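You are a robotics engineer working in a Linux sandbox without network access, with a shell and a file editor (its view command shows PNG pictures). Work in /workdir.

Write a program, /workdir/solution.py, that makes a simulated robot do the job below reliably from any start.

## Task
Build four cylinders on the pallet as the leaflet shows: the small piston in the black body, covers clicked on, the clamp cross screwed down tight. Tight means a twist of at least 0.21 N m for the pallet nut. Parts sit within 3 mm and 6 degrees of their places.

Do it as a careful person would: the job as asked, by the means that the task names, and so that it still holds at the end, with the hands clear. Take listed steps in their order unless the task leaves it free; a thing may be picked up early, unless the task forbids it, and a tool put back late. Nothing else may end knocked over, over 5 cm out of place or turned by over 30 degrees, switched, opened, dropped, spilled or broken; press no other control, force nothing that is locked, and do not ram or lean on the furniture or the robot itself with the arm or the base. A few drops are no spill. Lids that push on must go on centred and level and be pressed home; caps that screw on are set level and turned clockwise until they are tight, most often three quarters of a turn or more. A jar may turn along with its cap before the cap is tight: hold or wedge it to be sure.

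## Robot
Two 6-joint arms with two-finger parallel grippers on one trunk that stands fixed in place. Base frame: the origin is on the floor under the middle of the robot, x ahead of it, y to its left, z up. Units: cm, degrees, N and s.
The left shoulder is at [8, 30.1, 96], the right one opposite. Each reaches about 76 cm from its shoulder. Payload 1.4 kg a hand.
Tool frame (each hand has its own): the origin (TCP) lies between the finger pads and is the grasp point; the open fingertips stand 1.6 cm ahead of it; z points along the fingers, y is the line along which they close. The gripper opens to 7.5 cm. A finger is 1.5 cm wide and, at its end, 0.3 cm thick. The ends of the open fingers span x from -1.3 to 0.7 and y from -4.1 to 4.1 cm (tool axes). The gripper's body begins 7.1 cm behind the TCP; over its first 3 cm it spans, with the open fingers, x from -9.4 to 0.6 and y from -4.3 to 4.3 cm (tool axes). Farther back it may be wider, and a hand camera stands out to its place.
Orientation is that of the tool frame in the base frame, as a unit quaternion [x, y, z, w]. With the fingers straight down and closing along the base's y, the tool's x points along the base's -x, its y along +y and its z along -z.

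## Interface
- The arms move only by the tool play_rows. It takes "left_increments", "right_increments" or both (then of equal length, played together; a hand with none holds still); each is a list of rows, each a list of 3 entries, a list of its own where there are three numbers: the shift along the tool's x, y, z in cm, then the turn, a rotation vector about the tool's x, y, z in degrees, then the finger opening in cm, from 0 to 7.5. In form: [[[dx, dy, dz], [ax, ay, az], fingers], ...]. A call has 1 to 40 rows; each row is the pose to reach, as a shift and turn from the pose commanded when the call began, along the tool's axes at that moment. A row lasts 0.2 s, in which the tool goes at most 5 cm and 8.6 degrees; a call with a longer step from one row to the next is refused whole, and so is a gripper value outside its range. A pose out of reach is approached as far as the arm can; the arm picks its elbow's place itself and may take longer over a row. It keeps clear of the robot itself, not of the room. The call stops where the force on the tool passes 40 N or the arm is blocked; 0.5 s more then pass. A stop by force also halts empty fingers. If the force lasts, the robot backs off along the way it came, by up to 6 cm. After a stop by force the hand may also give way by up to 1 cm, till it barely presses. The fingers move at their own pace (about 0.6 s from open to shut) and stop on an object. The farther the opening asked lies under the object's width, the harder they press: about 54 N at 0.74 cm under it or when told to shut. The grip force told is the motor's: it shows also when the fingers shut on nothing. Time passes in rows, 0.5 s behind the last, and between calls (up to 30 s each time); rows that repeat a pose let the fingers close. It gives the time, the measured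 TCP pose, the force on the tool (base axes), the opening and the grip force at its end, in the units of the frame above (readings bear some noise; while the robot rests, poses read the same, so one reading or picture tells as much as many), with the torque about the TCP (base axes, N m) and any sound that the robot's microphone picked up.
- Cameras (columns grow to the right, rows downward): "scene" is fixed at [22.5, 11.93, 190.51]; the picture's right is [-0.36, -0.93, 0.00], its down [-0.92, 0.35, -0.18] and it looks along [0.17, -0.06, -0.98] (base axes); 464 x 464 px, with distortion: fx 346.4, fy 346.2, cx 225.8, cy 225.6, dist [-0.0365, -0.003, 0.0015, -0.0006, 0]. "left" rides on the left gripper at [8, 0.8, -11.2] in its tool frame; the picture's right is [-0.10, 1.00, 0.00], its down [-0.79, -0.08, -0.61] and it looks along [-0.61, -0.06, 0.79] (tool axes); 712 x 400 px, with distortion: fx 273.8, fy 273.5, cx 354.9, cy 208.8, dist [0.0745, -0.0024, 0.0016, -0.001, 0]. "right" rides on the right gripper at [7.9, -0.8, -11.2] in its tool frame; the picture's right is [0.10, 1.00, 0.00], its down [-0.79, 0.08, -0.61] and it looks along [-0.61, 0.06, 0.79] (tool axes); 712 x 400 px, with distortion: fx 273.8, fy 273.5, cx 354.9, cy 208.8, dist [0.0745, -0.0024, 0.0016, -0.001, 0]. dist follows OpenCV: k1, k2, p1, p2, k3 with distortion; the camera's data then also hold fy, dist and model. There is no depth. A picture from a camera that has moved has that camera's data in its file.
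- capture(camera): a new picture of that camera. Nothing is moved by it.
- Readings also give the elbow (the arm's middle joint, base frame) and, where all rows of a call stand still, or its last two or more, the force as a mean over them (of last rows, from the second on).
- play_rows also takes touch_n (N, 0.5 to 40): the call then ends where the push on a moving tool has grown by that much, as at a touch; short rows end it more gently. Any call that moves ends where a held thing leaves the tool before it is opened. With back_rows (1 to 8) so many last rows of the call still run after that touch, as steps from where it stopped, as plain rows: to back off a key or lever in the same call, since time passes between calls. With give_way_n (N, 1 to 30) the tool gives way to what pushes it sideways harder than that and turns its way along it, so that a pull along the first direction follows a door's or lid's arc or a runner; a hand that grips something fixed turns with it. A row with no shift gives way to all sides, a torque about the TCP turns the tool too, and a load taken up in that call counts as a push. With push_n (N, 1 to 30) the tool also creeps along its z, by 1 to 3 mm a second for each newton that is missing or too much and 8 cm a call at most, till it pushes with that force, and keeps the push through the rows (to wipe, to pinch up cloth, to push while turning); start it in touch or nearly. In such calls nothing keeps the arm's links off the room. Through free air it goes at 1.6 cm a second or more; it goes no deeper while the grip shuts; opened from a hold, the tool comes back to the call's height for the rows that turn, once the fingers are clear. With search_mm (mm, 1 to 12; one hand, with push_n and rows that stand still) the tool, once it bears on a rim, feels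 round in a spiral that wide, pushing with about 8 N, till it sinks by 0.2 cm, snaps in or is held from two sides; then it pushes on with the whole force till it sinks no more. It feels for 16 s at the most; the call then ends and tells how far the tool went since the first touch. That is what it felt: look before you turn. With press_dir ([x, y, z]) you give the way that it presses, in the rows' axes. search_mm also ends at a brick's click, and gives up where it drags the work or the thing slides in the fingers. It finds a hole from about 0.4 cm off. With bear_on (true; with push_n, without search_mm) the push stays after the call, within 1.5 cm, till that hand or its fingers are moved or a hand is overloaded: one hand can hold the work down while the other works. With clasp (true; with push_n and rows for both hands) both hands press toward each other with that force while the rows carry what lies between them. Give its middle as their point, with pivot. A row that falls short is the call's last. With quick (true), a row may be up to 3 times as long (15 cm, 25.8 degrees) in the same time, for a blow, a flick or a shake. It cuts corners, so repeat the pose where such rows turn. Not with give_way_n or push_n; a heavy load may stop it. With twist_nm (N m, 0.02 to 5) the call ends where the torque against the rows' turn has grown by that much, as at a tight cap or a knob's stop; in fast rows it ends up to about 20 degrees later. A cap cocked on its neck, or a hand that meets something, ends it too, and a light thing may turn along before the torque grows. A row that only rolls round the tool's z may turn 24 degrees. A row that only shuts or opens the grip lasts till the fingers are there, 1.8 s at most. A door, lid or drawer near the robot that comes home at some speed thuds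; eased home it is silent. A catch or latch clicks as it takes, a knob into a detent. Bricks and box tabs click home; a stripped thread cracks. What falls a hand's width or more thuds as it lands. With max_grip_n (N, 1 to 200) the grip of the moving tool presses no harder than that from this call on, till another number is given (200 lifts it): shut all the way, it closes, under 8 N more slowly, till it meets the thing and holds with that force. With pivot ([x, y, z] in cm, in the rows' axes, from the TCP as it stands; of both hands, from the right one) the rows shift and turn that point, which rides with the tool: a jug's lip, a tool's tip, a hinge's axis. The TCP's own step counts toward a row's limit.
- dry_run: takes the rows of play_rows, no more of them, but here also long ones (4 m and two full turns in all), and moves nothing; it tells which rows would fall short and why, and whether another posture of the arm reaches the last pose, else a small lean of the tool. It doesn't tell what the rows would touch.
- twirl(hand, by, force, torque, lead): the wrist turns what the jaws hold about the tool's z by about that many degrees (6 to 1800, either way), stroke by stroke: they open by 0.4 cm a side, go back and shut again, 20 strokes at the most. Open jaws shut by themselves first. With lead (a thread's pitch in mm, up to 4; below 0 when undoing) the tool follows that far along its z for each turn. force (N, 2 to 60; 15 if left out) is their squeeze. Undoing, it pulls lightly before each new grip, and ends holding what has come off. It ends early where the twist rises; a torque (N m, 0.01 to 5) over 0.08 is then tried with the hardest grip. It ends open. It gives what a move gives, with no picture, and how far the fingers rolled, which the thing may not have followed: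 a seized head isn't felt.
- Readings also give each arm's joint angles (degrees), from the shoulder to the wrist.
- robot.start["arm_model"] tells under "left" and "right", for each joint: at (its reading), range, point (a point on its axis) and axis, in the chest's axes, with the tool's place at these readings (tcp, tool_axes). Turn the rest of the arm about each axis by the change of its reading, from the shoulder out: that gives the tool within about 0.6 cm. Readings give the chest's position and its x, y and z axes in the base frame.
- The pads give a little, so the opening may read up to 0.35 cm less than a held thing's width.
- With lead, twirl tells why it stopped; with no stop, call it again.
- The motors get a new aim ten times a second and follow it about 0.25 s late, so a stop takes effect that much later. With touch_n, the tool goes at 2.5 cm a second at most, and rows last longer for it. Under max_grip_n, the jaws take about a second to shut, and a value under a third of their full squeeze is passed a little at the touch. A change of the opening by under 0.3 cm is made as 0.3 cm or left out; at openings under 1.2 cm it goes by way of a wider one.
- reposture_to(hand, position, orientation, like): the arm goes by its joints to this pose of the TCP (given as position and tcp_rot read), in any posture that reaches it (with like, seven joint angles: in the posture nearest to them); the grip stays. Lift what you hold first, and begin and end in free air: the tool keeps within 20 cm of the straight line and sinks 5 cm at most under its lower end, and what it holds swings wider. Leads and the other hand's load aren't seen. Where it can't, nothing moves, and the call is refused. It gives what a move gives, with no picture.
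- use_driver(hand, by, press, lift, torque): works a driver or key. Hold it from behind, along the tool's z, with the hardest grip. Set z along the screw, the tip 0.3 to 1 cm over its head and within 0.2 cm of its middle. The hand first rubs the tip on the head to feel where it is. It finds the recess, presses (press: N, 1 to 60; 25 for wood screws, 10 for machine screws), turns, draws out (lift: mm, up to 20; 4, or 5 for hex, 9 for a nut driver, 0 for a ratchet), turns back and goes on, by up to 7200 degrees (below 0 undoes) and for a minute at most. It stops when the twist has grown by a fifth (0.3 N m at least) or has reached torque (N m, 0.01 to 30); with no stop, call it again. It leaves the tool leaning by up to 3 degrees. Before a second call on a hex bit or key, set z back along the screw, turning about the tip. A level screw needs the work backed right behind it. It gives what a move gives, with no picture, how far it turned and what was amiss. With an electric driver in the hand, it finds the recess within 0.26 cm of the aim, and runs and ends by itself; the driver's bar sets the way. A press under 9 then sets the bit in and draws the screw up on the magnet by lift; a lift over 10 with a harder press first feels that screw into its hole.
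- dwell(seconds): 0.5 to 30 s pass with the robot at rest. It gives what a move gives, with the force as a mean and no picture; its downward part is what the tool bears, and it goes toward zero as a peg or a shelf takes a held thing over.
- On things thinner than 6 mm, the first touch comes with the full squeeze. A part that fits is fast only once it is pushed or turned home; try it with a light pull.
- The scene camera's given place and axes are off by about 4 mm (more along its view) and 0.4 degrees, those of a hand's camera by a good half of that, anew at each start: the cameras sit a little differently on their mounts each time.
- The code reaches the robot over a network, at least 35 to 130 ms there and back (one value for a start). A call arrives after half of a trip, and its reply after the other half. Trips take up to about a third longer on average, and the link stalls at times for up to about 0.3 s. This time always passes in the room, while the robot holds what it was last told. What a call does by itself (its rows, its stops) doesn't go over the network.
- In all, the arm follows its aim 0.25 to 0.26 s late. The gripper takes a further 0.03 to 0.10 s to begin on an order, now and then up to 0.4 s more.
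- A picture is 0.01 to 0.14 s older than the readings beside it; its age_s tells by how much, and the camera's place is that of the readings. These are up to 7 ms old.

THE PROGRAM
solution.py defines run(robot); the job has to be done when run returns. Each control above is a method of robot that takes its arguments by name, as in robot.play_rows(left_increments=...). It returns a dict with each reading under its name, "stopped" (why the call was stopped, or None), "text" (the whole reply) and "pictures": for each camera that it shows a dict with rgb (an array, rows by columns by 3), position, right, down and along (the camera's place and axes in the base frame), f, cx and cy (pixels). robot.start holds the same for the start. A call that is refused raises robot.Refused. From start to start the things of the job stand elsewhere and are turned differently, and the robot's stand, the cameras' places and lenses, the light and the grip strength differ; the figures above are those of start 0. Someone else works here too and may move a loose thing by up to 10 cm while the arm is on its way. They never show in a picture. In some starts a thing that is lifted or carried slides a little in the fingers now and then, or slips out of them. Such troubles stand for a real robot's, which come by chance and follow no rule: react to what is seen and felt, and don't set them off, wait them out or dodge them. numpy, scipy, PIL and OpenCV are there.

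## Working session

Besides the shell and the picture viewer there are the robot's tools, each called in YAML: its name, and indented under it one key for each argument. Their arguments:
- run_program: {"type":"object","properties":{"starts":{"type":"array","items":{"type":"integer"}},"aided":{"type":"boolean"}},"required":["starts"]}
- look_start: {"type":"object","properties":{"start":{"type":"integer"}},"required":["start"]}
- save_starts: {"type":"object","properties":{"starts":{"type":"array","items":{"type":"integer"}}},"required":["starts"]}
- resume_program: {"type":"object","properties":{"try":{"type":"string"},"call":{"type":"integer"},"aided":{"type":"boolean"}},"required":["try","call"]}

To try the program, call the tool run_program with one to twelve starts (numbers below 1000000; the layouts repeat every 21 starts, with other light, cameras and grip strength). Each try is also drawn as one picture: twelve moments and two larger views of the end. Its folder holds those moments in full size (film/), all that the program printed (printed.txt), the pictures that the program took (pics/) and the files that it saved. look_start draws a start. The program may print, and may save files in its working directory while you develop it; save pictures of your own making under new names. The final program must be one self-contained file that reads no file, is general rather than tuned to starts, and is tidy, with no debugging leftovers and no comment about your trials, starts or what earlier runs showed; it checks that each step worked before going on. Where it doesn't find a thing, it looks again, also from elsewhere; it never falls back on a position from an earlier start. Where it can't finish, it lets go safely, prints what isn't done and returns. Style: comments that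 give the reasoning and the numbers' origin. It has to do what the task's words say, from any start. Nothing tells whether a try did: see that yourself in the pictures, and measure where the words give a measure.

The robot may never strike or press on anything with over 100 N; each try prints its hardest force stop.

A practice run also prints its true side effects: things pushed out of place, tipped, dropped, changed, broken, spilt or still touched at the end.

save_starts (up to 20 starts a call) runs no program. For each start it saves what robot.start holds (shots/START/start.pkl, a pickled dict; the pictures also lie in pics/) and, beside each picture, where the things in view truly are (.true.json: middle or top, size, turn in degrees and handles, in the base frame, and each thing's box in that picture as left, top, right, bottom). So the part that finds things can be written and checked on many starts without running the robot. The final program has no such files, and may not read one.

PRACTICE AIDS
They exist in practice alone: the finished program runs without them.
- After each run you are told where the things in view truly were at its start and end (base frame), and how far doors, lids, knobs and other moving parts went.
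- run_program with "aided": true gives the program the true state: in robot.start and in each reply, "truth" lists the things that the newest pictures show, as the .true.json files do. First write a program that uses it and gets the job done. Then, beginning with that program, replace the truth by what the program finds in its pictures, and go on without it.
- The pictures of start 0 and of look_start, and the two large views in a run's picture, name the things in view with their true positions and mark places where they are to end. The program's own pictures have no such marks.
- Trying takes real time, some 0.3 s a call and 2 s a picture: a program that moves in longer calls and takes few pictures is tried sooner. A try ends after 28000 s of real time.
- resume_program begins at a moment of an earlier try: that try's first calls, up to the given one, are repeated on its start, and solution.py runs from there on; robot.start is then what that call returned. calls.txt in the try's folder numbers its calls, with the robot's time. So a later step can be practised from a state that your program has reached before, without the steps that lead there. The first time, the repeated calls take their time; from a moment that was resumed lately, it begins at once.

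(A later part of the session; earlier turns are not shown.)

View /workdir/tmp/a.png

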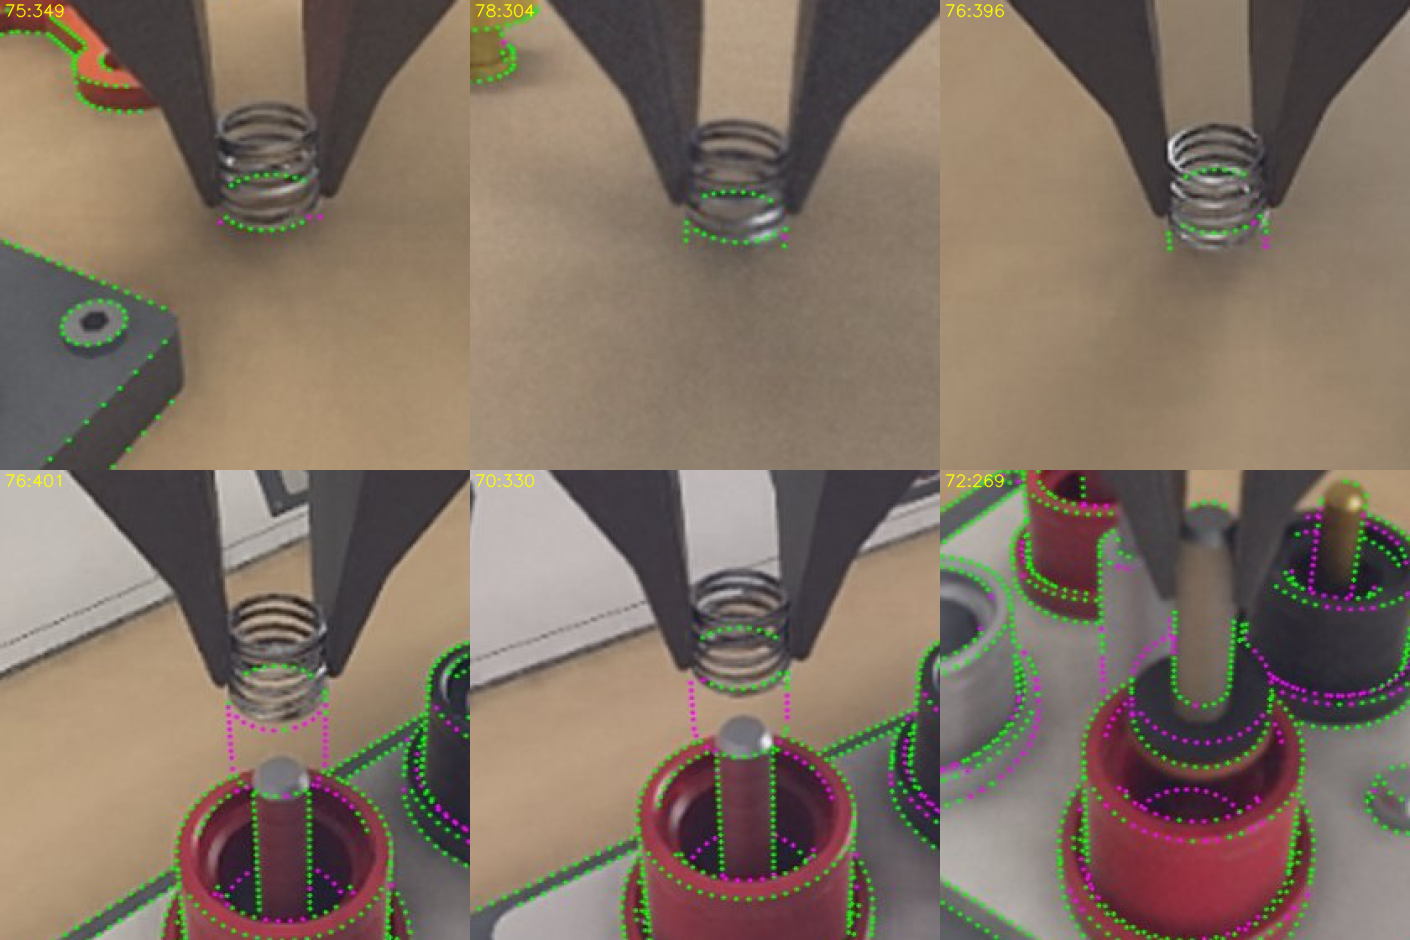

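```bash
cd /workdir; wc -l src/*; cat src/s80_job.py
```

```text
     9 src/s00_head.py
    75 src/s10_geom.py
   123 src/s20_shape.py
   183 src/s30_parts.py
   211 src/s40_fit.py
    58 src/s45_hand.py
    95 src/s50_kin.py
   221 src/s55_find.py
   387 src/s60_world.py
    68 src/s65_room.py
   228 src/s70_arm.py
   297 src/s75_plan.py
   625 src/s80_job.py
  2580 total
# ---------------------------------------------------------------- the job

# How far a part that was just let go may be from where it should be: cm and degrees.
UNSEATED = np.array([0.05, 0.05, 0.3, 1.5, 1.5, 0.3])
# The twist (N m) to read beyond the idle one.  The task asks for 0.21; the joints' friction may feign 0.1 more.
TIGHT = 0.36


class Seat:
    """Where a part belongs: over a point of another thing.  Heights are those of its underside in that thing's frame:
    at home, where it first meets something on the way down, and where the fingers let it go.  From up to slack above
    that, it falls or is pressed the rest of the way."""

    def __init__(self, kind, parent, spot, home, entry, release=None, slack=0.3):
        self.kind, self.parent, self.spot, self.slack = kind, parent, spot, slack
        self.home, self.entry, self.release = home, entry, home if release is None else release
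        self.thing = None

    def at(self, height):
        return self.parent.at @ pose((*self.spot, height))

    def landings(self):
        """The poses in which a part may end that falls straight onto the seat.  A piston may lodge aslant in the bore's mouth."""
        aslant = [self.at(2.1) @ pose(axes=turn(UP * yaw) @ turn([0, 45, 0])) @ pose((-0.4, 0, -0.2)) for yaw in range(0, 360, 24)]
        return [self.at(height) for height in {self.home, self.release}] + aslant * (self.kind in PISTONS)

    def holds(self, at):
        """Whether a part at this pose has found the way in, so that pressing would bring it home."""
        askew = abs(wrap(yaw_of(at) - yaw_of(self.parent.at), self.kind.period)) if self.kind.period else 0
        return norm((at - self.at(0))[:2, 3]) < 0.4 and at[2, 3] < self.at(self.entry)[2, 3] + 0.2 and lean_of(at) < 20 and askew < 5


class Job:
    # Where each hand looks from: the bearing (outward) and distance from its arm's root, the height, the yaw off that
    # bearing and the tilt.  The first views show the base plate, and the postures differ enough to tell the errors.
    OUTLOOKS = ((-25, 47, 92, -25, 15), (-38, 41, 95, 0, 5), (-48, 32, 95, 25, -8), (-12, 27, 95, 0, -12),
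                (22, 33, 95, 10, 0), (3, 45, 95, 0, 12))
    PARK = (25, 30, 97, 0, 0)

    def __init__(self, robot):
        self.world = World()
        self.arms = [Arm(robot, self.world, name) for name in ("left", "right")]
        self.planner = Planner(self.world, self.arms)
        self.parked, self.helped = set(), []
        self.to_do = ["the pallet on the pins", "the bodies in their rings", "the pistons", "the springs", "the covers clicked on",
                      "the clamp cross", "the nut screwed tight"]

    @staticmethod
    def outlook(arm, bearing, distance, height, yaw, tilt):
        place = root_of(arm.side) * [1, 1, 0] + turn(UP * arm.side * bearing)[:, 0] * distance + UP * height
        return pose(place, orient(arm.side * (bearing + yaw), tilt))

    def park(self, arm):
        if arm not in self.parked:
            arm.travel(self.outlook(arm, *self.PARK), self.planner.room())
            self.parked.add(arm)

    def travel(self, arm, goal, opening=None):
        """Only one arm works at a time; the other waits at its own side."""
        self.park(self.arms[arm is self.arms[0]])
        self.parked.discard(arm)
        arm.travel(goal, self.planner.room(), opening)

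    def working(self):
        return min(self.arms, key=lambda arm: arm in self.parked)

    def survey(self):
        """Finds each camera's place on its hand, the base plate, the arms' errors and the parts."""
        world = self.world
        # The hands start high above the bench, but one may be in the other's way.
        for arm in self.arms:
            arm.play(line(arm.aim, self.outlook(arm, *self.PARK), 4.6))
        for askew in (0, -12, 12):
            shots = [(arm.eye, *shot) for arm in self.arms for shot in self.sweep(arm, askew)]
            # All else is measured against the base plate, so a picture that shows it comes first.
            for k, shot in enumerate(shots):
                for base in world.discover(world.open_view(*shot), [BASE])[:1]:
                    base.placed, votes = True, 0
                    for view in (world.open_view(*shot) for shot in shots[k:] + shots[:k]):
                        world.learn(view)
                        votes += world.judge_pins(view, base) if base in view.poses and view.shows(base) else 0
                        world.discover(view, KINDS[1:])
                    base.at = base.at @ upright(0, 0, 0, 0 if votes > 0 else 180)
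                    world.mark_safe()
                    note("counts", [(k.name, len(self.world.all_of(k))) for k in KINDS if len(self.world.all_of(k)) != k.count])
                    return
        raise Hopeless("the base plate isn't to be seen")

    def sweep(self, arm, askew):
        """One hand's round of pictures, each with its reading.  They also tell where its camera sits."""
        shots = []
        for bearing, *rest in self.OUTLOOKS:
            rows = line(arm.aim, self.outlook(arm, bearing + askew, *rest), 4.6)
            arm.play(rows + rows[-1:])
            shots.append(arm.picture())
        arm.play(line(arm.aim, self.outlook(arm, *self.PARK), 4.6))
        self.parked.add(arm)
        arm.eye.mount = fit_mount([Picture(data) for data, _ in shots], arm.eye.given_mount, arm.width)
        note("mount", step_of(arm.eye.given_mount @ inv(arm.eye.mount)))
        return shots

    def look(self, arm, scatter=None):
        """A picture from where the hand is.  What isn't where it was, or is still missing, is looked for in it."""
        view = arm.look(scatter)
        kinds = [kind for kind in KINDS if sum(not t.misses for t in self.world.all_of(kind)) < kind.count and kind not in self.world.dropped]
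        if kinds:
            self.world.discover(view, kinds)
        return view

    def look_at(self, place, yaw=0, scatter=None):
        """A picture of a place on the bench, taken from 15 cm before it by the nearer arm."""
        arm = min(self.arms, key=lambda arm: norm((place[:2] - root_of(arm.side)[:2])) - 6 * (arm not in self.parked))
        out = place[:2] - root_of(arm.side)[:2]
        bearing = np.degrees(np.arctan2(out[1], out[0]))
        distance = np.clip(norm(out) - 8, 26, 58)
        # The camera, 8 cm behind and 11 cm above the tool, looks 38 degrees farther ahead than the fingers point.
        tilt = np.clip(np.degrees(np.arctan2(norm(out) - distance + 8, 25)) - 30 + np.clip(distance - 42, 0, 20), -15, 30)
        at = self.outlook(arm, arm.side * bearing, distance, 89, 0, tilt)
        spin = upright(*place[:2], 0, yaw) @ inv(upright(*place[:2], 0))
        self.travel(arm, arm.within_reach(spin @ at), 7.5)
        return self.look(arm, scatter)

    def peer(self, place, yaw):
        """A picture of a place from 21 cm, where there is room for that."""
        posture = self.planner.view_posture(place, yaw, self.working())
        if not posture:
            return self.look_at(place, yaw)
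        self.travel(*posture, 7.5)
        return self.look(posture[0])

    def free(self, kind):
        return [t for t in self.world.all_of(kind) if not (t.placed or t.misses)]

    def outposts(self, kind, count):
        """Places and yaws to look for a part: from three sides round where the last ones have gone from, then all over the bench."""
        near = [place + by for place in self.world.gone.get(kind, [])[-count:] for by in ((0, 0), (-7, 7), (-7, -7), (8, 0))]
        bench = [np.array([x, y], float) for y in (52, 32, 12, -8, -28, -48) for x in (30, 48, 66)]
        return [(place, yaw) for places in (near, bench) for yaw in (0, 35, -35) for place in places]

    def spot_fallen(self, view, kind, place, checked, seats=()):
        """The part that this view shows lying about, or None.  One outline suits many poses, so three more views decide."""
        world = self.world
        first = world.loose_search(view, kind)
        for _ in range(3):
            at = world.discover_fallen([first], kind, place, 18, seats, checked=checked)
            if at is None:
                return None
            note("FALLEN?", kind.name, at[:3, 3], "lean %.0f" % lean_of(at))
            spot = carry(at, UP * kind.height / 2)
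            searches = [world.loose_search((self.look_at if kind.period else self.peer)(spot, yaw), kind) for yaw in (40, 0, -40)]
            at = world.discover_fallen(searches, kind, spot[:2], 5, seats, [at])
            if len(self.free(kind)) + sum(t.placed for t in world.all_of(kind)) >= kind.count:
                return None
            if at is not None:
                note("FALLEN", kind.name, at[:3, 3], "lean %.0f" % lean_of(at))
                thing = world.add(kind, at)
                if kind.fallen(at):
                    world.lay(thing, at, (0.15, 0.15, 0.15, 3, 3, 3))
                else:
                    world.put(thing, pose((*at[:2, 3], TABLE_Z), at[:3, :3]), 0.2)
                return thing
            checked.append(spot[:2])
        return None

    def trace(self, seat=None):
        """Looks where the parts that have just fallen are.  Returns the one that has fallen into the seat, or None."""
        world, lucky = self.world, None
        while world.dropped:
            kind, checked = world.dropped[-1], []
            seats = seat.landings() if seat and seat.kind is kind else []
            found = (self.spot_fallen(self.look_at(place, yaw), kind, place, checked, seats) for place, yaw in self.outposts(kind, 1))
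            thing = next(filter(None, found), None)
            if thing and seats and seat.holds(thing.at):
                world.put(thing, thing.at, 0.1)
                thing.placed, lucky = True, thing
            world.dropped.pop()
        return lucky

    def find(self, kind):
        """Looks for a free part, standing or fallen."""
        for thing in [t for t in self.world.all_of(kind) if t.misses]:
            self.world.gone.setdefault(kind, []).append(thing.at[:2, 3])
        checked = []
        for place, yaw in self.outposts(kind, 2):
            view = self.look_at(place, yaw)
            if self.free(kind) or self.spot_fallen(view, kind, place, checked) or self.free(kind):
                return
        raise Hopeless(f"no {kind.name} is to be seen")

    def make_way(self, things, most):
        """The cheapest hop that makes one of these parts easier to take, or None.  Each gets so many such hops at most."""
        hops = {self.planner.make_way(thing): thing for thing in things if self.helped.count(thing) < most}
        hop = cheapest(hops)
        if hop:
            self.helped.append(hops[hop])
        return hop

    def choose(self, seat, askew):
        """The first hop for the free part of the right kind that is easiest to bring.  A fallen one comes first, since it
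        may lie in the way."""
        kind, planner = seat.kind, self.planner
        if not self.free(kind):
            self.find(kind)
        goal, rise = seat.at(seat.release), seat.entry - seat.release + HOVER
        for fallen in (True, False):
            things = [thing for thing in self.free(kind) if kind.fallen(thing.at) == fallen]
            steady = [thing for thing in things if lean_of(thing.at) < 35]
            hop = cheapest(planner.plan(thing, goal, rise, False, askew) for thing in steady)
            if not (hop and hop.cost < HOP_COST + 2):
                hop = (cheapest(planner.plan(thing, goal, rise, True, askew) for thing in steady)
                       or cheapest(planner.stand_up(thing) for thing in things if fallen and not kind.period)
                       or self.make_way(steady, 4))
            if hop:
                return hop
        raise Hopeless(f"no {kind.name} is within reach")

    def take(self, hop):
        """Takes the part up.  Returns False where it or its neighbours weren't where they had been seen."""
        thing, arm, kind, eye = hop.thing, hop.arm, hop.thing.kind, hop.arm.eye
        note("HOP", thing.kind.name, thing.at[:2, 3], arm.name, "cost %.1f" % hop.cost, "tilt %.0f" % (180 - lean_of(hop.axes)), "yaw %.0f" % (yaw_of(hop.axes) % 360 - 180), type(hop.grip).__name__, "lean %.0f to %.0f" % (lean_of(thing.at), lean_of(hop.goal)), hop.goal[:3, 3], hop.last)
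        planned = thing.at

        def grip():
            return arm.within_reach(hop.grip.pose(thing.at, hop.axes), 51.55)

        def as_planned(view):
            gap = self.planner.room_round(thing).clearance(grip(), hand_points(arm.width, eye.mount))
            note("gap", gap, "miss", (arm.tool() - grip())[:3, 3])
            return (view.shows(thing) and thing in self.world.things and thing.kind is kind and gap > 0.1
                    and norm((thing.at - planned)[:2, 3]) < 1.5 and norm(turn_of(inv(planned) @ thing.at)) < 20)

        def lies_otherwise(view):
            across, along = coils(view.picture, inv(view.camera()) @ thing.at, view.hand())
            note("coils", across / along)
            return across < 1.1 * along

        self.world.stir(thing, 0.1)
        self.travel(arm, arm.within_reach(moved(grip(), UP * max(4.5, kind.height - hop.grip.height + 1.5))), hop.grip.opening)
        if not as_planned(self.look(arm)):
            return False
        if arm.go(moved(grip(), UP * 0.5), 1.2):
            raise Trouble(f"the hand met something over the {kind.name}")
        arm.settle(grip(), 0.08, 0.08)
        view = self.look(arm)
        if not as_planned(view):
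            return False
        wrong = kind is SPRING and lies_otherwise(view)
        if not wrong:
            arm.settle(grip(), 0.1, 0.1)
            arm.grip(0)
        if wrong or not -0.5 < arm.width - kind.width < 0.2:
            arm.grip(hop.grip.opening)
            self.world.drop(thing)
            return False
        # The fingers centre the part between them.
        hold = inv(arm.tool()) @ thing.at
        axis_at_pads = carry(hold, UP * (hop.grip.height + 0.7))
        note("taken", kind.name, "width", arm.width, "off", axis_at_pads)
        eye.load, eye.girth = thing, kind.width
        eye.taken = eye.hold = moved(hold, (0, -axis_at_pads[1], 0))
        arm.go(moved(arm.tool(), UP * 1.2), 0.6, learn=0)
        self.look(arm)
        return True

    def insert(self, arm, seat, yaw):
        """Lowers the part in the fingers onto its seat, turned to about that yaw."""
        eye, kind = arm.eye, seat.kind
        outward = unit((seat.at(0)[:3, 3] - root_of(arm.side)) * [1, 1, 0])

        def aim(height):
            at = seat.at(height)
            return upright(*at[:3, 3] + offset, yaw + (wrap(yaw_of(at) - yaw, kind.period) if kind.period else 0)) @ inv(eye.hold)
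< truncated lines 288-318 >
...m.within_reach(aim(HOVER + 0.3)), 0.8, learn=0)

    def lower(self, arm, aim, goal, slack):
        """Goes down till the part is within slack of the goal's height.  Returns False if it stays held up."""
        def above():
            return (arm.tool() - aim(goal))[2, 3]

        for attempt in range(3):
            if attempt == 2:
                # It may have slid down in the fingers, and be lower than it is thought to be.
                self.look(arm)
            if attempt and above() > slack:
                note("wiggle", above())
                arm.wiggle(aim(goal + above()))
            stopped = arm.go(aim(goal - 0.05), 0.35, learn=0)
            note("down to", goal, (arm.tool() - aim(goal))[:3, 3])
            if stopped or above() < slack:
                return not stopped
        return False

    def let_go(self, arm):
        thing = arm.eye.load
        self.world.put(thing, arm.tool() @ arm.eye.hold, 0.1)
        arm.eye.load = None
        arm.grip(thing.kind.width + LEAVE_GAP)

    def press(self, thing, forces):
        """Presses on the part's top with both fingertips, harder and harder till it snaps.  Returns False if it can't."""
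        opening, top = thing.kind.press
        posture = self.planner.press_posture(thing.at[:3, 3] + UP * top, opening, self.working())
        if not posture:
            return False
        arm, axes = posture
        snaps = arm.snaps

        def aim(above):
            return tip_pose(thing.at[:3, 3] + UP * (top + above), axes)

        note("PRESS", thing.kind.name, arm.name, "tilt %.0f" % (180 - lean_of(aim(0))))
        self.travel(arm, arm.within_reach(aim(HOVER + 0.6)), opening)
        self.look(arm, {thing: UNSEATED})
        for above in (1.4, 0.8, 0.3):
            arm.go(aim(above), 0.5)
        arm.wiggle(aim(0))
        rest = arm.aim
        for force in forces:
            stopped = arm.play(line(arm.aim, arm.pressing(aim(-0.1), force), 0.9, 2.5))
            note("pressed", force, (arm.tool() - aim(0))[:3, 3])
            if arm.snaps > snaps or stopped:
                break
        if not arm.halted:
            arm.play(line(arm.aim, rest, 1.5))
        arm.rise(3.0)
        return True

    def snaps(self):
        return sum(arm.snaps for arm in self.arms)

    def seen_at(self, thing, seat):
        """The part's pose as the hand over it sees it, or else from two other sides; None if it isn't there.  Of a spring
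        only the top shows, and the rod leaves it no other place than its seat."""
        for yaw in (None, 30, -30):
            view = self.look_at(thing.at[:2, 3], yaw, {thing: UNSEATED}) if yaw else self.look(self.working(), {thing: UNSEATED})
            if thing.kind is SPRING:
                share, count, _ = self.world.confirm(view, SPRING, seat.at(seat.home), [thing])
                note("spring", share, count)
                if share >= least_share(SPRING) and count >= 3:
                    return seat.at(seat.home)
            elif thing in view.poses and view.shows(thing):
                return view.poses[thing]
        return None

    def seated(self, thing, seat, snaps):
        """Looks whether the part that was let go sits at home, and presses it down while it doesn't."""
        kind = thing.kind
        for attempt in range(4):
            at = self.seen_at(thing, seat)
            if at is None:
                note("NOT SEEN", kind.name)
                self.world.drop(thing)
                return False
            off = (at - seat.at(seat.home))[:3, 3]
            note("stands", kind.name, off, "lean %.1f" % lean_of(at))
            clicked = kind is not COVER or self.snaps() > snaps or attempt and off[2] < 0.1
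            # The task allows 0.3 cm and 6 degrees; a picture tells them to 0.1 cm and a degree.
            if clicked and norm(off[:2]) < 0.25 and off[2] < 0.2 and lean_of(at) < 4:
                thing.at[2, 3] = seat.at(seat.home)[2, 3]
                return True
            if kind is NUT:
                raise Trouble(f"the nut sticks {off[2]:.1f} cm above the clamp cross")
            thing.at[2, 3] = max(at[2, 3], seat.at(seat.home)[2, 3])
            # Covers snap at 15 to 25 N; whatever else hangs needs only a nudge.
            if attempt == 3 or not seat.holds(at) or not self.press(thing, (12, 16, 20, 24, 28) if kind is COVER else (4 + 3 * attempt,)):
                break
            if self.snaps() > snaps:
                thing.at[2, 3] = seat.at(seat.home)[2, 3]
        self.world.lay(thing, at)
        thing.placed = False
        return False

    def start_thread(self, arm):
        """Turns the nut up to 60 degrees in the grip that brought it, so that it can be let go."""
        arcs = [arm.tool() @ arm.eye.hold @ upright(0, 0, -0.15, -by) @ inv(arm.eye.hold) for by in np.arange(7.5, 61, 7.5)]
        stretch, spare = arm.strain(np.array(arcs))
        count = max(1, np.cumprod((stretch < 50.5) & (spare > 3)).sum())
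        arm.play([arm.trimmed(arm.errors.read(arm.within_reach(at))) for at in arcs[:count]], twist_nm=0.15)

    def screw_down(self, nut, seat):
        """Turns the nut clockwise about the post, stroke by stroke, till it is tight."""
        arm, tilt, end, start = self.planner.strokes(seat.at(seat.home)[:3, 3])

        def yaw_now():
            return wrap(yaw_of(arm.tool()) + 180)

        def at(yaw, up=0.0):
            return Grip(NUT).pose(pose((*seat.at(0)[:2, 3], nut.at[2, 3] + up)), orient(yaw, tilt))

        def arc(yaws, up=0.0):
            return [arm.trimmed(arm.errors.read(at(yaw, up))) for yaw in yaws]

        def steps(to, step):
            return np.linspace(yaw_now(), to, int(abs(to - yaw_now()) / step) + 2)[1:]

        note("strokes", arm.name, tilt, start, end)
        self.travel(arm, arm.within_reach(at(start, 3.0)), NUT.width + SWING_GAP)
        self.look(arm, {nut: UNSEATED})
        arm.go(at(start, 0.4), 0.8)
        idle, twists, turned = [], [], 0.0
        # The thread is 0.75 cm long at a pitch of 0.125 cm: six turns.
        while turned < 9 * 360:
            view = self.look(arm, {nut: UNSEATED})
            nut.at[2, 3] = view.poses.get(nut, nut.at)[2, 3]
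            note("STROKE", "turned %.0f" % turned, "height %.2f" % (nut.at - seat.parent.at)[2, 3], idle[-1:])
            arm.settle(at(start), 0.12, 0.2, 3)
            arm.grip(0)
            if not -0.5 < arm.width - NUT.width < 0.2:
                raise Trouble("the fingers missed the nut")
            # The twist grows by 0.017 N m a degree once the nut bears, so the last bit is felt in small steps.
            if twists or arm.play(arc(steps(end, 7.5), -0.15), twist_nm=0.15):
                for _ in range(40):
                    if yaw_now() < end + 3 or np.mean(([0, 0] + twists)[-2:]) > TIGHT:
                        break
                    arm.play(arc([yaw_now() - 4 - 6 * max(twists[-1:] + [0])]))
                    twists.append(arm.torque[2] - np.median(idle or [0.05]))
                    note("twist", yaw_now(), twists[-1])
            else:
                idle.append(arm.torque[2])
            stroke, tight = start - yaw_now(), np.mean(([0, 0] + twists)[-2:]) > TIGHT
            if twists:
                arm.play([arm.reading])
                twists = twists if twists[-1] > 0.1 else []
            arm.grip(NUT.width + SWING_GAP)
            turned += stroke
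            nut.at[2, 3] = max(nut.at[2, 3] - 0.125 * stroke / 360, seat.at(seat.home)[2, 3])
            if tight:
                arm.rise(3.5)
                return
            arm.play(arc(np.r_[steps(start - 6, 8.0), start - 2, start, start]))
        raise Trouble("the nut doesn't get tight")

    def deliver(self, hop, seat):
        """Carries the part in the fingers to its seat and lets it go there."""
        thing, arm = hop.thing, hop.arm
        try:
            self.insert(arm, seat, yaw_of(hop.goal))
            if thing.kind is NUT:
                self.start_thread(arm)
        except Dropped:
            # If it was already on its way into the seat, it has most likely fallen in.
            off = (arm.tool() @ arm.eye.hold - seat.at(seat.entry))[:3, 3]
            if norm(off[:2]) > 0.3 or off[2] > 0:
                raise
        self.let_go(arm)
        thing.placed = True
        self.world.stir(seat.parent, 0.03)
        if thing.kind not in (COVER, NUT):
            thing.at[2, 3] = seat.at(seat.home)[2, 3]
        arm.rise(3.5)

    def put_down(self, arm, at):
        """Leaves the part in the fingers at this pose.  One that leans will settle, and has to be looked for again."""
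        thing = arm.eye.load

        def aim(above):
            return arm.within_reach(moved(at @ inv(arm.eye.hold), UP * above), 51.55)

        self.travel(arm, arm.within_reach(aim(HOVER)))
        self.look(arm)
        arm.go(aim(1.0), 0.5)
        arm.go(aim(0.4), 0.5, 0.7)
        if not self.lower(arm, aim, 0, 0.4):
            raise Trouble(f"something is under the {thing.kind.name}")
        self.let_go(arm)
        thing.at[2, 3] = at[2, 3]
        if thing.kind.fallen(at):
            self.world.drop(thing)
        arm.rise(3.5)
        self.look(arm)

    def recover(self, arm, origin):
        """Gets the hand empty after a trouble: a part that it still holds goes back where it came from."""
        eye = arm.eye
        for _ in range(3):
            thing = eye.load
            try:
                if thing and arm.width < 0.4:
                    note("DROPPED", thing.kind.name, (arm.tool() @ eye.hold)[:3, 3])
                    thing.at, eye.load = arm.tool() @ eye.hold, None
                    self.world.drop(thing)
                elif thing and arm.width < eye.girth - 0.6:
                    # The pallet has slid so far that the fingers have caught its post by the thin end.
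                    note("THREAD", arm.width)
                    eye.girth = arm.width
                    eye.taken = eye.hold = eye.hold @ pose(-UP * (SHOULDER + 0.7 - carry(inv(eye.hold), PAD)[2]))
                if eye.load:
                    arm.rise(3.0)
                    self.look(arm)
                    self.put_down(arm, origin)
                return
            except Trouble:
                note("RECOVER", __import__("sys").exception())
                continue
        if eye.load:
            # As a last resort it is set down on whatever is under it.
            thing = eye.load
            arm.go(moved(arm.tool(), UP * (TABLE_Z - thing.kind.lowest(arm.tool() @ eye.hold))), 0.5, touch_n=6)
            self.let_go(arm)
            self.world.drop(thing)

    def carry_out(self, hop, seat=None):
        """One hop.  Whatever goes wrong in it, the hand is empty afterwards."""
        try:
            if self.take(hop):
                self.deliver(hop, seat) if hop.last else self.put_down(hop.arm, hop.goal)
        except Trouble:
            self.recover(self.working(), hop.thing.at)
            raise

    def bring(self, seat):
        """Brings a part to its seat.  After a failure, grips from another side are liked best."""
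        thing, failures, snaps = None, 0, self.snaps()
        for _ in range(24):
            try:
                thing = self.trace(seat) or thing
                if not (thing in self.world.things and thing.placed):
                    hop = self.choose(seat, (0, 30, -30)[failures % 3])
                    thing = hop.thing
                    self.carry_out(hop, seat)
                if thing.placed and seat.kind is NUT:
                    self.screw_down(thing, seat)
                if thing.placed and self.seated(thing, seat, snaps):
                    seat.thing = thing
                    return
            except Trouble as trouble:
                note("FAILURE", trouble)
                failures += 1
                if failures == 8 or isinstance(trouble, Hopeless):
                    raise
                self.draw_back()
        raise Trouble(f"the {seat.kind.name} doesn't stay in its place")

    def draw_back(self):
        """Opens the empty hand a little and lifts it off whatever it has met."""
        arm = self.working()
        if arm not in self.parked and arm.tool()[2, 3] < TABLE_Z + 12:
            arm.grip(arm.width + 0.6)
            arm.rise(3.0)

    def draw_in(self):
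        """Brings those parts nearer that the growing work could put out of reach."""
        for _ in range(8):
            try:
                self.trace()
                room = self.planner.final_room()
                hop = self.make_way([t for kind in KINDS[2:] for t in self.free(kind)
                                     if not kind.fallen(t.at) and self.planner.least_cost(kind, t.at, room) > HOP_COST], 2)
                if not hop:
                    return
                self.carry_out(hop)
            except Trouble:
                note("FAILURE", __import__("sys").exception())
                self.draw_back()

    def fill(self, seats):
        """The far seats come first, so that the hand needn't reach over what it has just placed."""
        self.draw_in()
        for seat in sorted(seats, key=lambda seat: -seat.at(0)[0, 3]):
            self.bring(seat)
        del self.to_do[0]
        return [seat.thing for seat in seats]

    def build(self):
        middle, rod_top = (0, 0), BORE_FLOOR + LARGE_PISTON.height
        [pallet] = self.fill([Seat(PALLET, self.world.all_of(BASE)[0], middle, BASE_TOP, 2.51)])
        bodies = self.fill([Seat(BODIES[stuff], pallet, spot, DECK, 1.56) for spot, stuff in NESTS])
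        self.fill([Seat(SMALL_PISTON if body.kind is BODIES[BLACK] else LARGE_PISTON, body, middle, BORE_FLOOR, 2.8, slack=0.8) for body in bodies])
        self.fill([Seat(SPRING, body, middle, BORE_FLOOR + HEAD_TOP, rod_top, BODY_TOP) for body in bodies])
        self.fill([Seat(COVER, body, middle, BODY_TOP - PLUG, rod_top, BODY_TOP - 0.15) for body in bodies])
        self.fill([Seat(CROSS, pallet, middle, 4.9, POST_TOP)])
        self.fill([Seat(NUT, pallet, middle, 7.12, POST_TOP, 7.8, 0.2)])

    def retire(self):
        """Takes the hands away from the work, empty, whatever has happened before."""
        for arm in sorted(self.arms, key=lambda arm: arm in self.parked):
            try:
                if arm.eye.load:
                    self.recover(arm, arm.eye.load.at)
                self.draw_back()
                self.park(arm)
            except Trouble as trouble:
                print(f"The {arm.name} hand isn't back at its side, since {trouble}.")


def run(robot):
    job = Job(robot)
    try:
        job.survey()
        job.build()
        print("The four cylinders are built and clamped.")
    except Exception as trouble:
        print(f"Stopped, since {trouble}.  Not done: {', '.join(job.to_do)}.")
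        note("TROUBLE", trouble, "" if isinstance(trouble, Trouble) else __import__("traceback").format_exc())
    job.retire()
```

```bash
cd /workdir; sed -n 278,322p src/s80_job.py; cat src/s00_head.py src/s30_parts.py
```

```text
            offset = along * outward + across * np.cross(UP, outward)
            self.line_up(arm, lambda above: aim(seat.entry + above))
            first = max(seat.entry - 0.6, seat.release)
            if self.lower(arm, aim, first, min(seat.slack, 0.3)):
                # From here on the part is guided.  Pulling it up again could lift what it sits in.
                if first > seat.release:
                    self.lower(arm, aim, seat.release, seat.slack)
                return
            arm.go(arm.within_reach(aim(seat.entry + HOVER + 0.3)), 0.8, learn=0)
        raise Trouble(f"the {kind.name} doesn't go in")

    def line_up(self, arm, aim):
        """Comes down in steps to just over the seat, each step making up for what the last one missed.  Friction holds
        the joints back by the same amount only while they keep their direction, so a miss at the end means a new run."""
        for last_run in (False, False, True):
            self.look(arm)
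            arm.go(aim(1.35), 0.5)
            arm.go(aim(0.9), 0.5)
            self.look(arm)
            arm.go(aim(0.55), 0.5, 0.7)
            arm.go(aim(0.22), 0.5, 0.6)
            miss = (arm.tool() - aim(0.22))[:3, 3]
            note("m4", miss)
            if norm(miss[:2]) < 0.13 or last_run:
                return
            arm.go(arm.within_reach(aim(HOVER + 0.3)), 0.8, learn=0)

    def lower(self, arm, aim, goal, slack):
        """Goes down till the part is within slack of the goal's height.  Returns False if it stays held up."""
        def above():
            return (arm.tool() - aim(goal))[2, 3]

        for attempt in range(3):
            if attempt == 2:
                # It may have slid down in the fingers, and be lower than it is thought to be.
                self.look(arm)
            if attempt and above() > slack:
                note("wiggle", above())
                arm.wiggle(aim(goal + above()))
            stopped = arm.go(aim(goal - 0.05), 0.35, learn=0)
            note("down to", goal, (arm.tool() - aim(goal))[:3, 3])
            if stopped or above() < slack:
                return not stopped
        return False

import copy
import itertools
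import re

import cv2
import numpy as np
from scipy.linalg import block_diag
from scipy.spatial import ConvexHull
from scipy.spatial.transform import Rotation
# ---------------------------------------------------------------- the parts
# Sizes are measured from hand-camera pictures.  Each part's frame has its origin in the middle of its underside.

TABLE_Z = 74.0
BASE_TOP = 1.0
DECK = 0.8
BODY_TOP = 3.18
BORE_FLOOR = 0.4
HEAD_TOP = 0.72
PLUG = 0.52
COVER_TOP = 1.39
HUB_TOP = 2.2
SHOULDER = 4.95
POST_TOP = 8.1
PINS = ((6.6, 0.0), (-6.6, 0.0))
# The pallet's x points to its large hole.  The leaflet wants each body in the ring of its own colour.
NESTS = (((3.4, 3.4), BLACK), ((3.4, -3.4), RED), ((-3.4, -3.4), SILVER), ((-3.4, 3.4), RED))
# The lowest edge of a standing part shows this far above the surface that it stands on.
FOOT = 0.03


class Kind:
    """One sort of part.

    columns: upright cylinders (x, y, radius, top) that contain it.
    grip: its width between the fingers, and the usual and the greatest height of the lowest finger corner over its underside.
    press: the opening at which both fingertips stand on it, and the height of the face that they stand on.
    period: the turn that leaves it looking the same; 0 for a round part.
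    """

    def __init__(self, name, count, shape, columns, grip=(0, 0, 0), press=None, period=0):
        self.name, self.count, self.shape, self.period = name, count, shape, period
        self.columns = np.array(columns, float)
        (self.width, *self.finger_heights), self.press = grip, press
        self.radius = (norm(self.columns[:, :2], axis=1) + self.columns[:, 2]).max()
        self.height = self.columns[:, 3].max()
        self.rims = np.concatenate([ring(r, z, 12) + at for _, profile, at in shape.lathes for r, z in profile if r]
                                   + [np.array(line) for line in shape.lines])
        self.probes, self.around, self.leans, self.rights, self.core = [], None, (), 0, []

    def shows(self, around, *probes):
        """What tells it in a picture: points of bare wood round it, and groups of points with their colour."""
        self.around, self.probes = np.array(around, float), [(colour, np.array(at, float)) for colour, at in probes]
        return self

    def falls(self, leans, rights, *core):
        """The leans at which it may come to rest after a fall, and groups of points inside it with their colour.  Let go
        at a lean of up to rights, it stands up by itself; that is some way short of where it would topple."""
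        self.leans, self.rights = leans, rights
        # Each group is kept with the share of it that should show the colour.  The whole part should show as new.
        self.core = [(colour, np.array(at, float), 0.6) for colour, at in core] + [("new", np.concatenate([at for _, at in core]), 0.3)]
        return self

    def lowest(self, at):
        return carry(at, self.rims)[:, 2].min()

    def fallen(self, at):
        """Whether a part at this pose does anything but stand on the bench."""
        return np.radians(lean_of(at)) * self.radius > 0.3 or at[2, 3] > TABLE_Z + 0.45


def plate_columns(half_x, half_y, top):
    """A rectangle, filled with columns that stand out of it by 0.3 cm at most."""
    return [(x, y, 1.3, top) for x in np.linspace(1 - half_x, half_x - 1, int(half_x) + 2)
            for y in np.linspace(1 - half_y, half_y - 1, int(half_y) + 2)]


def frame_points(half_x, half_y, z):
    return [(x * half_x, y * half_y, z) for x in (-1, -0.5, 0, 0.5, 1) for y in (-1, -0.4, 0.4, 1) if 1 in (abs(x), abs(y))]


def near_side(radius):
    """Bench points round the foot of a round part, on the side of the camera (its +x)."""
    return ring(radius, 0, 9, -100, 100)


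def make_pins():
    shape = Shape()
    for at, r in zip(PINS, (0.595, 0.395)):
        shape.lathe(STEEL, [(r, BASE_TOP), (r, 2.22), (r - 0.16, 2.51), (0, 2.51)], at)
    return shape


def make_plate(shape):
    return shape.slab(PLATE, rounded(10.0, 7.2, 0.2), FOOT, BASE_TOP)


def make_base():
    shape = make_plate(make_pins())
    for x in (-9.2, 9.2):
        for y in (-6.4, 6.4):
            shape.lathe(STEEL, [(0.38, 1.21), (0, 1.21)], (x, y))
    columns = plate_columns(10.0, 7.2, 1.2) + [(x, y, 0.6, 2.5) for x, y in PINS]
    return Kind("base plate", 1, shape, columns, period=360).shows(
        frame_points(12.2, 9.2, 0), ("dark grey", frame_points(8.2, 5.6, 1) + frame_points(4, 3, 1)))


def make_pallet():
    shape = Shape().slab(WHITE, rounded(7.91, 6.2, 0.5), FOOT, DECK)
    for at, stuff in NESTS:
        shape.lathe(stuff, [(2.45, DECK), (2.45, 1.56), (2.18, 1.56), (2.06, 1.44), (2.06, DECK)], at)
    for at, r in zip(PINS, (0.645, 0.445)):
        shape.lathe(HOLE, [(r, DECK + 0.005), (0, DECK + 0.005)], at)
    shape.lathe(SILVER, [(0.8, DECK), (0.8, SHOULDER), (0.4, SHOULDER), (0.4, 7.8), (0.295, POST_TOP), (0, POST_TOP)])
    columns = (plate_columns(7.9, 6.2, DECK) + [(x, y, 2.45, 1.56) for (x, y), _ in NESTS]
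               + [(0, 0, 0.8, SHOULDER), (0, 0, 0.4, POST_TOP)])
    white = [(x, y, DECK) for (x, y), _ in NESTS] + [(0, 4.5, DECK), (0, -4.5, DECK)]
    red = np.concatenate([ring(2.25, 1.2, 8) + (*at, 0) for at, stuff in NESTS if stuff == RED])
    kind = Kind("pallet", 1, shape, columns, (1.6, 2.2, 3.8), (2.8, DECK), 360)
    kind.shows(frame_points(9.2, 7.5, 0), ("white", white), ("not wood", frame_points(7.0, 5.3, DECK)))
    return kind.falls((0, 9), 0, ("white", white + frame_points(7.0, 5.3, DECK)), ("near red", red))


def make_body(name, count, stuff, top, wall, anywhere):
    bore = 0.995 if stuff == BLACK else 1.295
    shape = Shape().lathe(stuff, [(0, FOOT), (1.98, FOOT), (1.98, BODY_TOP), (1.61, BODY_TOP), (1.61, 2.72),
                                  (bore + 0.19, 2.72), (bore, 2.53), (bore, BORE_FLOOR), (0, BORE_FLOOR)])
    beside = np.r_[ring(2.7, BODY_TOP, 2, 90), ring(2.7, 2.0, 2, 90)]
    kind = Kind(name, count, shape, [(0, 0, 2.0, 3.2)], (4.0, 1.1, 2.2), (3.3, BODY_TOP))
    kind.shows(near_side(2.7), (top, np.r_[ring(1.7, BODY_TOP, 10), ring(0.8, BODY_TOP, 3)]), (wall, ring(1.7, 0.8, 7, -70, 70)),
               ("not " + (top if stuff == SILVER else wall), beside))
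    return kind.falls((0, 25, 55, 90, 180), 36, (anywhere, rings(1.75, 0.25, 1.6, 2.95)))


def make_piston(name, count, head, radius, rod, colours, *probes):
    shape = Shape().lathe(head, [(0, FOOT), (radius, FOOT), (radius, HEAD_TOP), (0, HEAD_TOP)])
    shape.lathe(rod, [(0.495, HEAD_TOP), (0.495, 4.46), (0.365, 4.6), (0, 4.6)])
    columns = [(0, 0, radius, HEAD_TOP), (0, 0, 0.5, 4.6)]
    kind = Kind(name, count, shape, columns, (1.0, 3.15, 3.55), (0, 4.6)).shows(near_side(radius + 0.6), *probes)
    return kind.falls((0, 25, 60, 80, 98, 115), 15, *zip(colours, (rings(radius - 0.1, 0.1, 0.6), rings(0.35, 1.5, 2.5, 3.5, 4.4))))


def make_cross():
    shape = Shape().lathe(ORANGE, [(0.46, FOOT), (1.29, FOOT), (1.29, HUB_TOP), (0.46, HUB_TOP), (0.46, FOOT)])
    columns, spots, gaps = [(0, 0, 1.3, HUB_TOP)], [], []
    for (x, y), _ in NESTS:
        shape.lathe(ORANGE, [(0.735, FOOT), (1.29, FOOT), (1.29, 0.6), (0.735, 0.6), (0.735, FOOT)], (x, y))
        out, across = unit(np.array([x, y])), unit(np.array([-y, x]))
        arm = [out * a + across * b for a, b in ((1, -0.585), (3.9, -0.585), (3.9, 0.585), (1, 0.585))]
        shape.slab(ORANGE, np.array(arm), FOOT, 0.6)
        columns += [(x, y, 1.3, 0.6)] + [(*(out * a), 0.7, 0.6) for a in (1.6, 2.4, 3.2)]
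        spots += [(*(out * a + across * b), 0.4) for a, b in ((2.0, 0), (3.4, 0), (4.8, 1.0), (4.8, -1.0), (5.8, 0))]
        gaps += [(*(out * 6.9), 0), (*(out + across) * 2.9, 0)]
    kind = Kind("clamp cross", 1, shape, columns, (2.6, 0.8, 1.3), (1.7, HUB_TOP), 90)
    return kind.shows(gaps, ("orange", spots)).falls((0, 12), 0, ("orange", spots))


BASE, PALLET, CROSS = make_base(), make_pallet(), make_cross()
# Under a lamp the black body's top shines as brightly as the silver one's.  Only their walls tell them apart.
BODIES = {RED: make_body("red body", 2, RED, "red", "red", "red"),
          BLACK: make_body("black body", 1, BLACK, "colourless", "coal", "black"),
          SILVER: make_body("silver body", 1, SILVER, "grey", "mirror", "metal")}
LARGE_PISTON = make_piston("large piston", 3, BLACK, 1.245, STEEL, ("black or seal", "metal"),
                           ("black", ring(0.9, 0.6, 9, -130, 130)), ("not black", ring(1.6, 2.6, 2, 90)))
SMALL_PISTON = make_piston("small piston", 1, BRASS, 0.94, BRASS, ("brass or seal", "brass or seal"),
                           ("brass", np.r_[ring(0.6, 0.5, 4, -100, 100), np.outer((1.5, 2.2, 2.9, 3.6, 4.2), UP)]),
                           ("not brass", np.r_[ring(1.1, 2.8, 2, 90), ring(1.1, 3.6, 2, 90)]))
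PISTONS = (LARGE_PISTON, SMALL_PISTON)

SPRING = Kind("spring", 4, Shape().lathe(COIL, [(0, FOOT), (0.8, FOOT), (0.8, 1.48), (0, 1.48)]), [(0, 0, 0.8, 1.6)], (1.6, 0.35, 0.6))
SPRING.shows(np.r_[near_side(1.35), ring(1.35, 1.2, 2, 90), [(-1.4, 0, 1.6)]],
             ("steel", np.r_[ring(0.6, 0.35, 4, -90, 90), ring(0.6, 0.8, 4, 45), ring(0.6, 1.3, 6)]))
SPRING.falls((0, 90), 30, ("steel", rings(0.6, 0.25, 0.75, 1.25)))

COVER = Kind("cover", 4, Shape().lathe(BLUE, [(0.535, FOOT), (1.53, FOOT), (1.53, PLUG), (1.975, PLUG), (1.975, COVER_TOP),
                                              (0.535, COVER_TOP), (0.535, FOOT)]),
             [(0, 0, 2.0, 1.4)], (4.0, 0.62, 0.62), (2.5, COVER_TOP))
COVER.shows(near_side(2.6), ("blue", np.r_[ring(1.65, 1.3, 10), ring(1.0, 1.4, 4)]))
COVER.falls((0, 22, 90, 158, 180), 72, ("blue", np.r_[rings(1.75, 0.7, 1.2), rings(1.3, 0.2)]))

NUT = Kind("nut", 1, Shape().lathe(YELLOW, [(0.43, FOOT), (0.98, FOOT), (0.98, 0.35), (0.745, 0.35), (0.745, 1.45), (1.57, 1.45),
                                            (1.57, 2.6), (0.43, 2.6), (0.43, FOOT)]), [(0, 0, 1.6, 2.6)], (3.2, 1.0, 1.6))
NUT.shows(near_side(2.1), ("yellow", np.r_[ring(1.25, 2.5, 10), ring(1.3, 1.7, 3, -60, 60)]))
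NUT.falls((0, 25, 68, 90, 180), 22, ("yellow", np.r_[rings(1.35, 1.65, 2.4), rings(0.7, 0.2)]))

# Large and plain things come first, so that their pieces aren't taken for small ones.
KINDS = [BASE, PALLET, CROSS, COVER, *BODIES.values(), NUT, LARGE_PISTON, SMALL_PISTON, SPRING]
PIN_PAIR, BARE_PLATE = make_pins(), make_plate(Shape())
# Only the pallet is heavy enough to bend the arm (N).
PALLET_WEIGHT = 2.0
TABLE = Shape().block(WOOD, [(x, y, z) for x in (-200, 200) for y in (-200, 200) for z in (-3, 0)])
```

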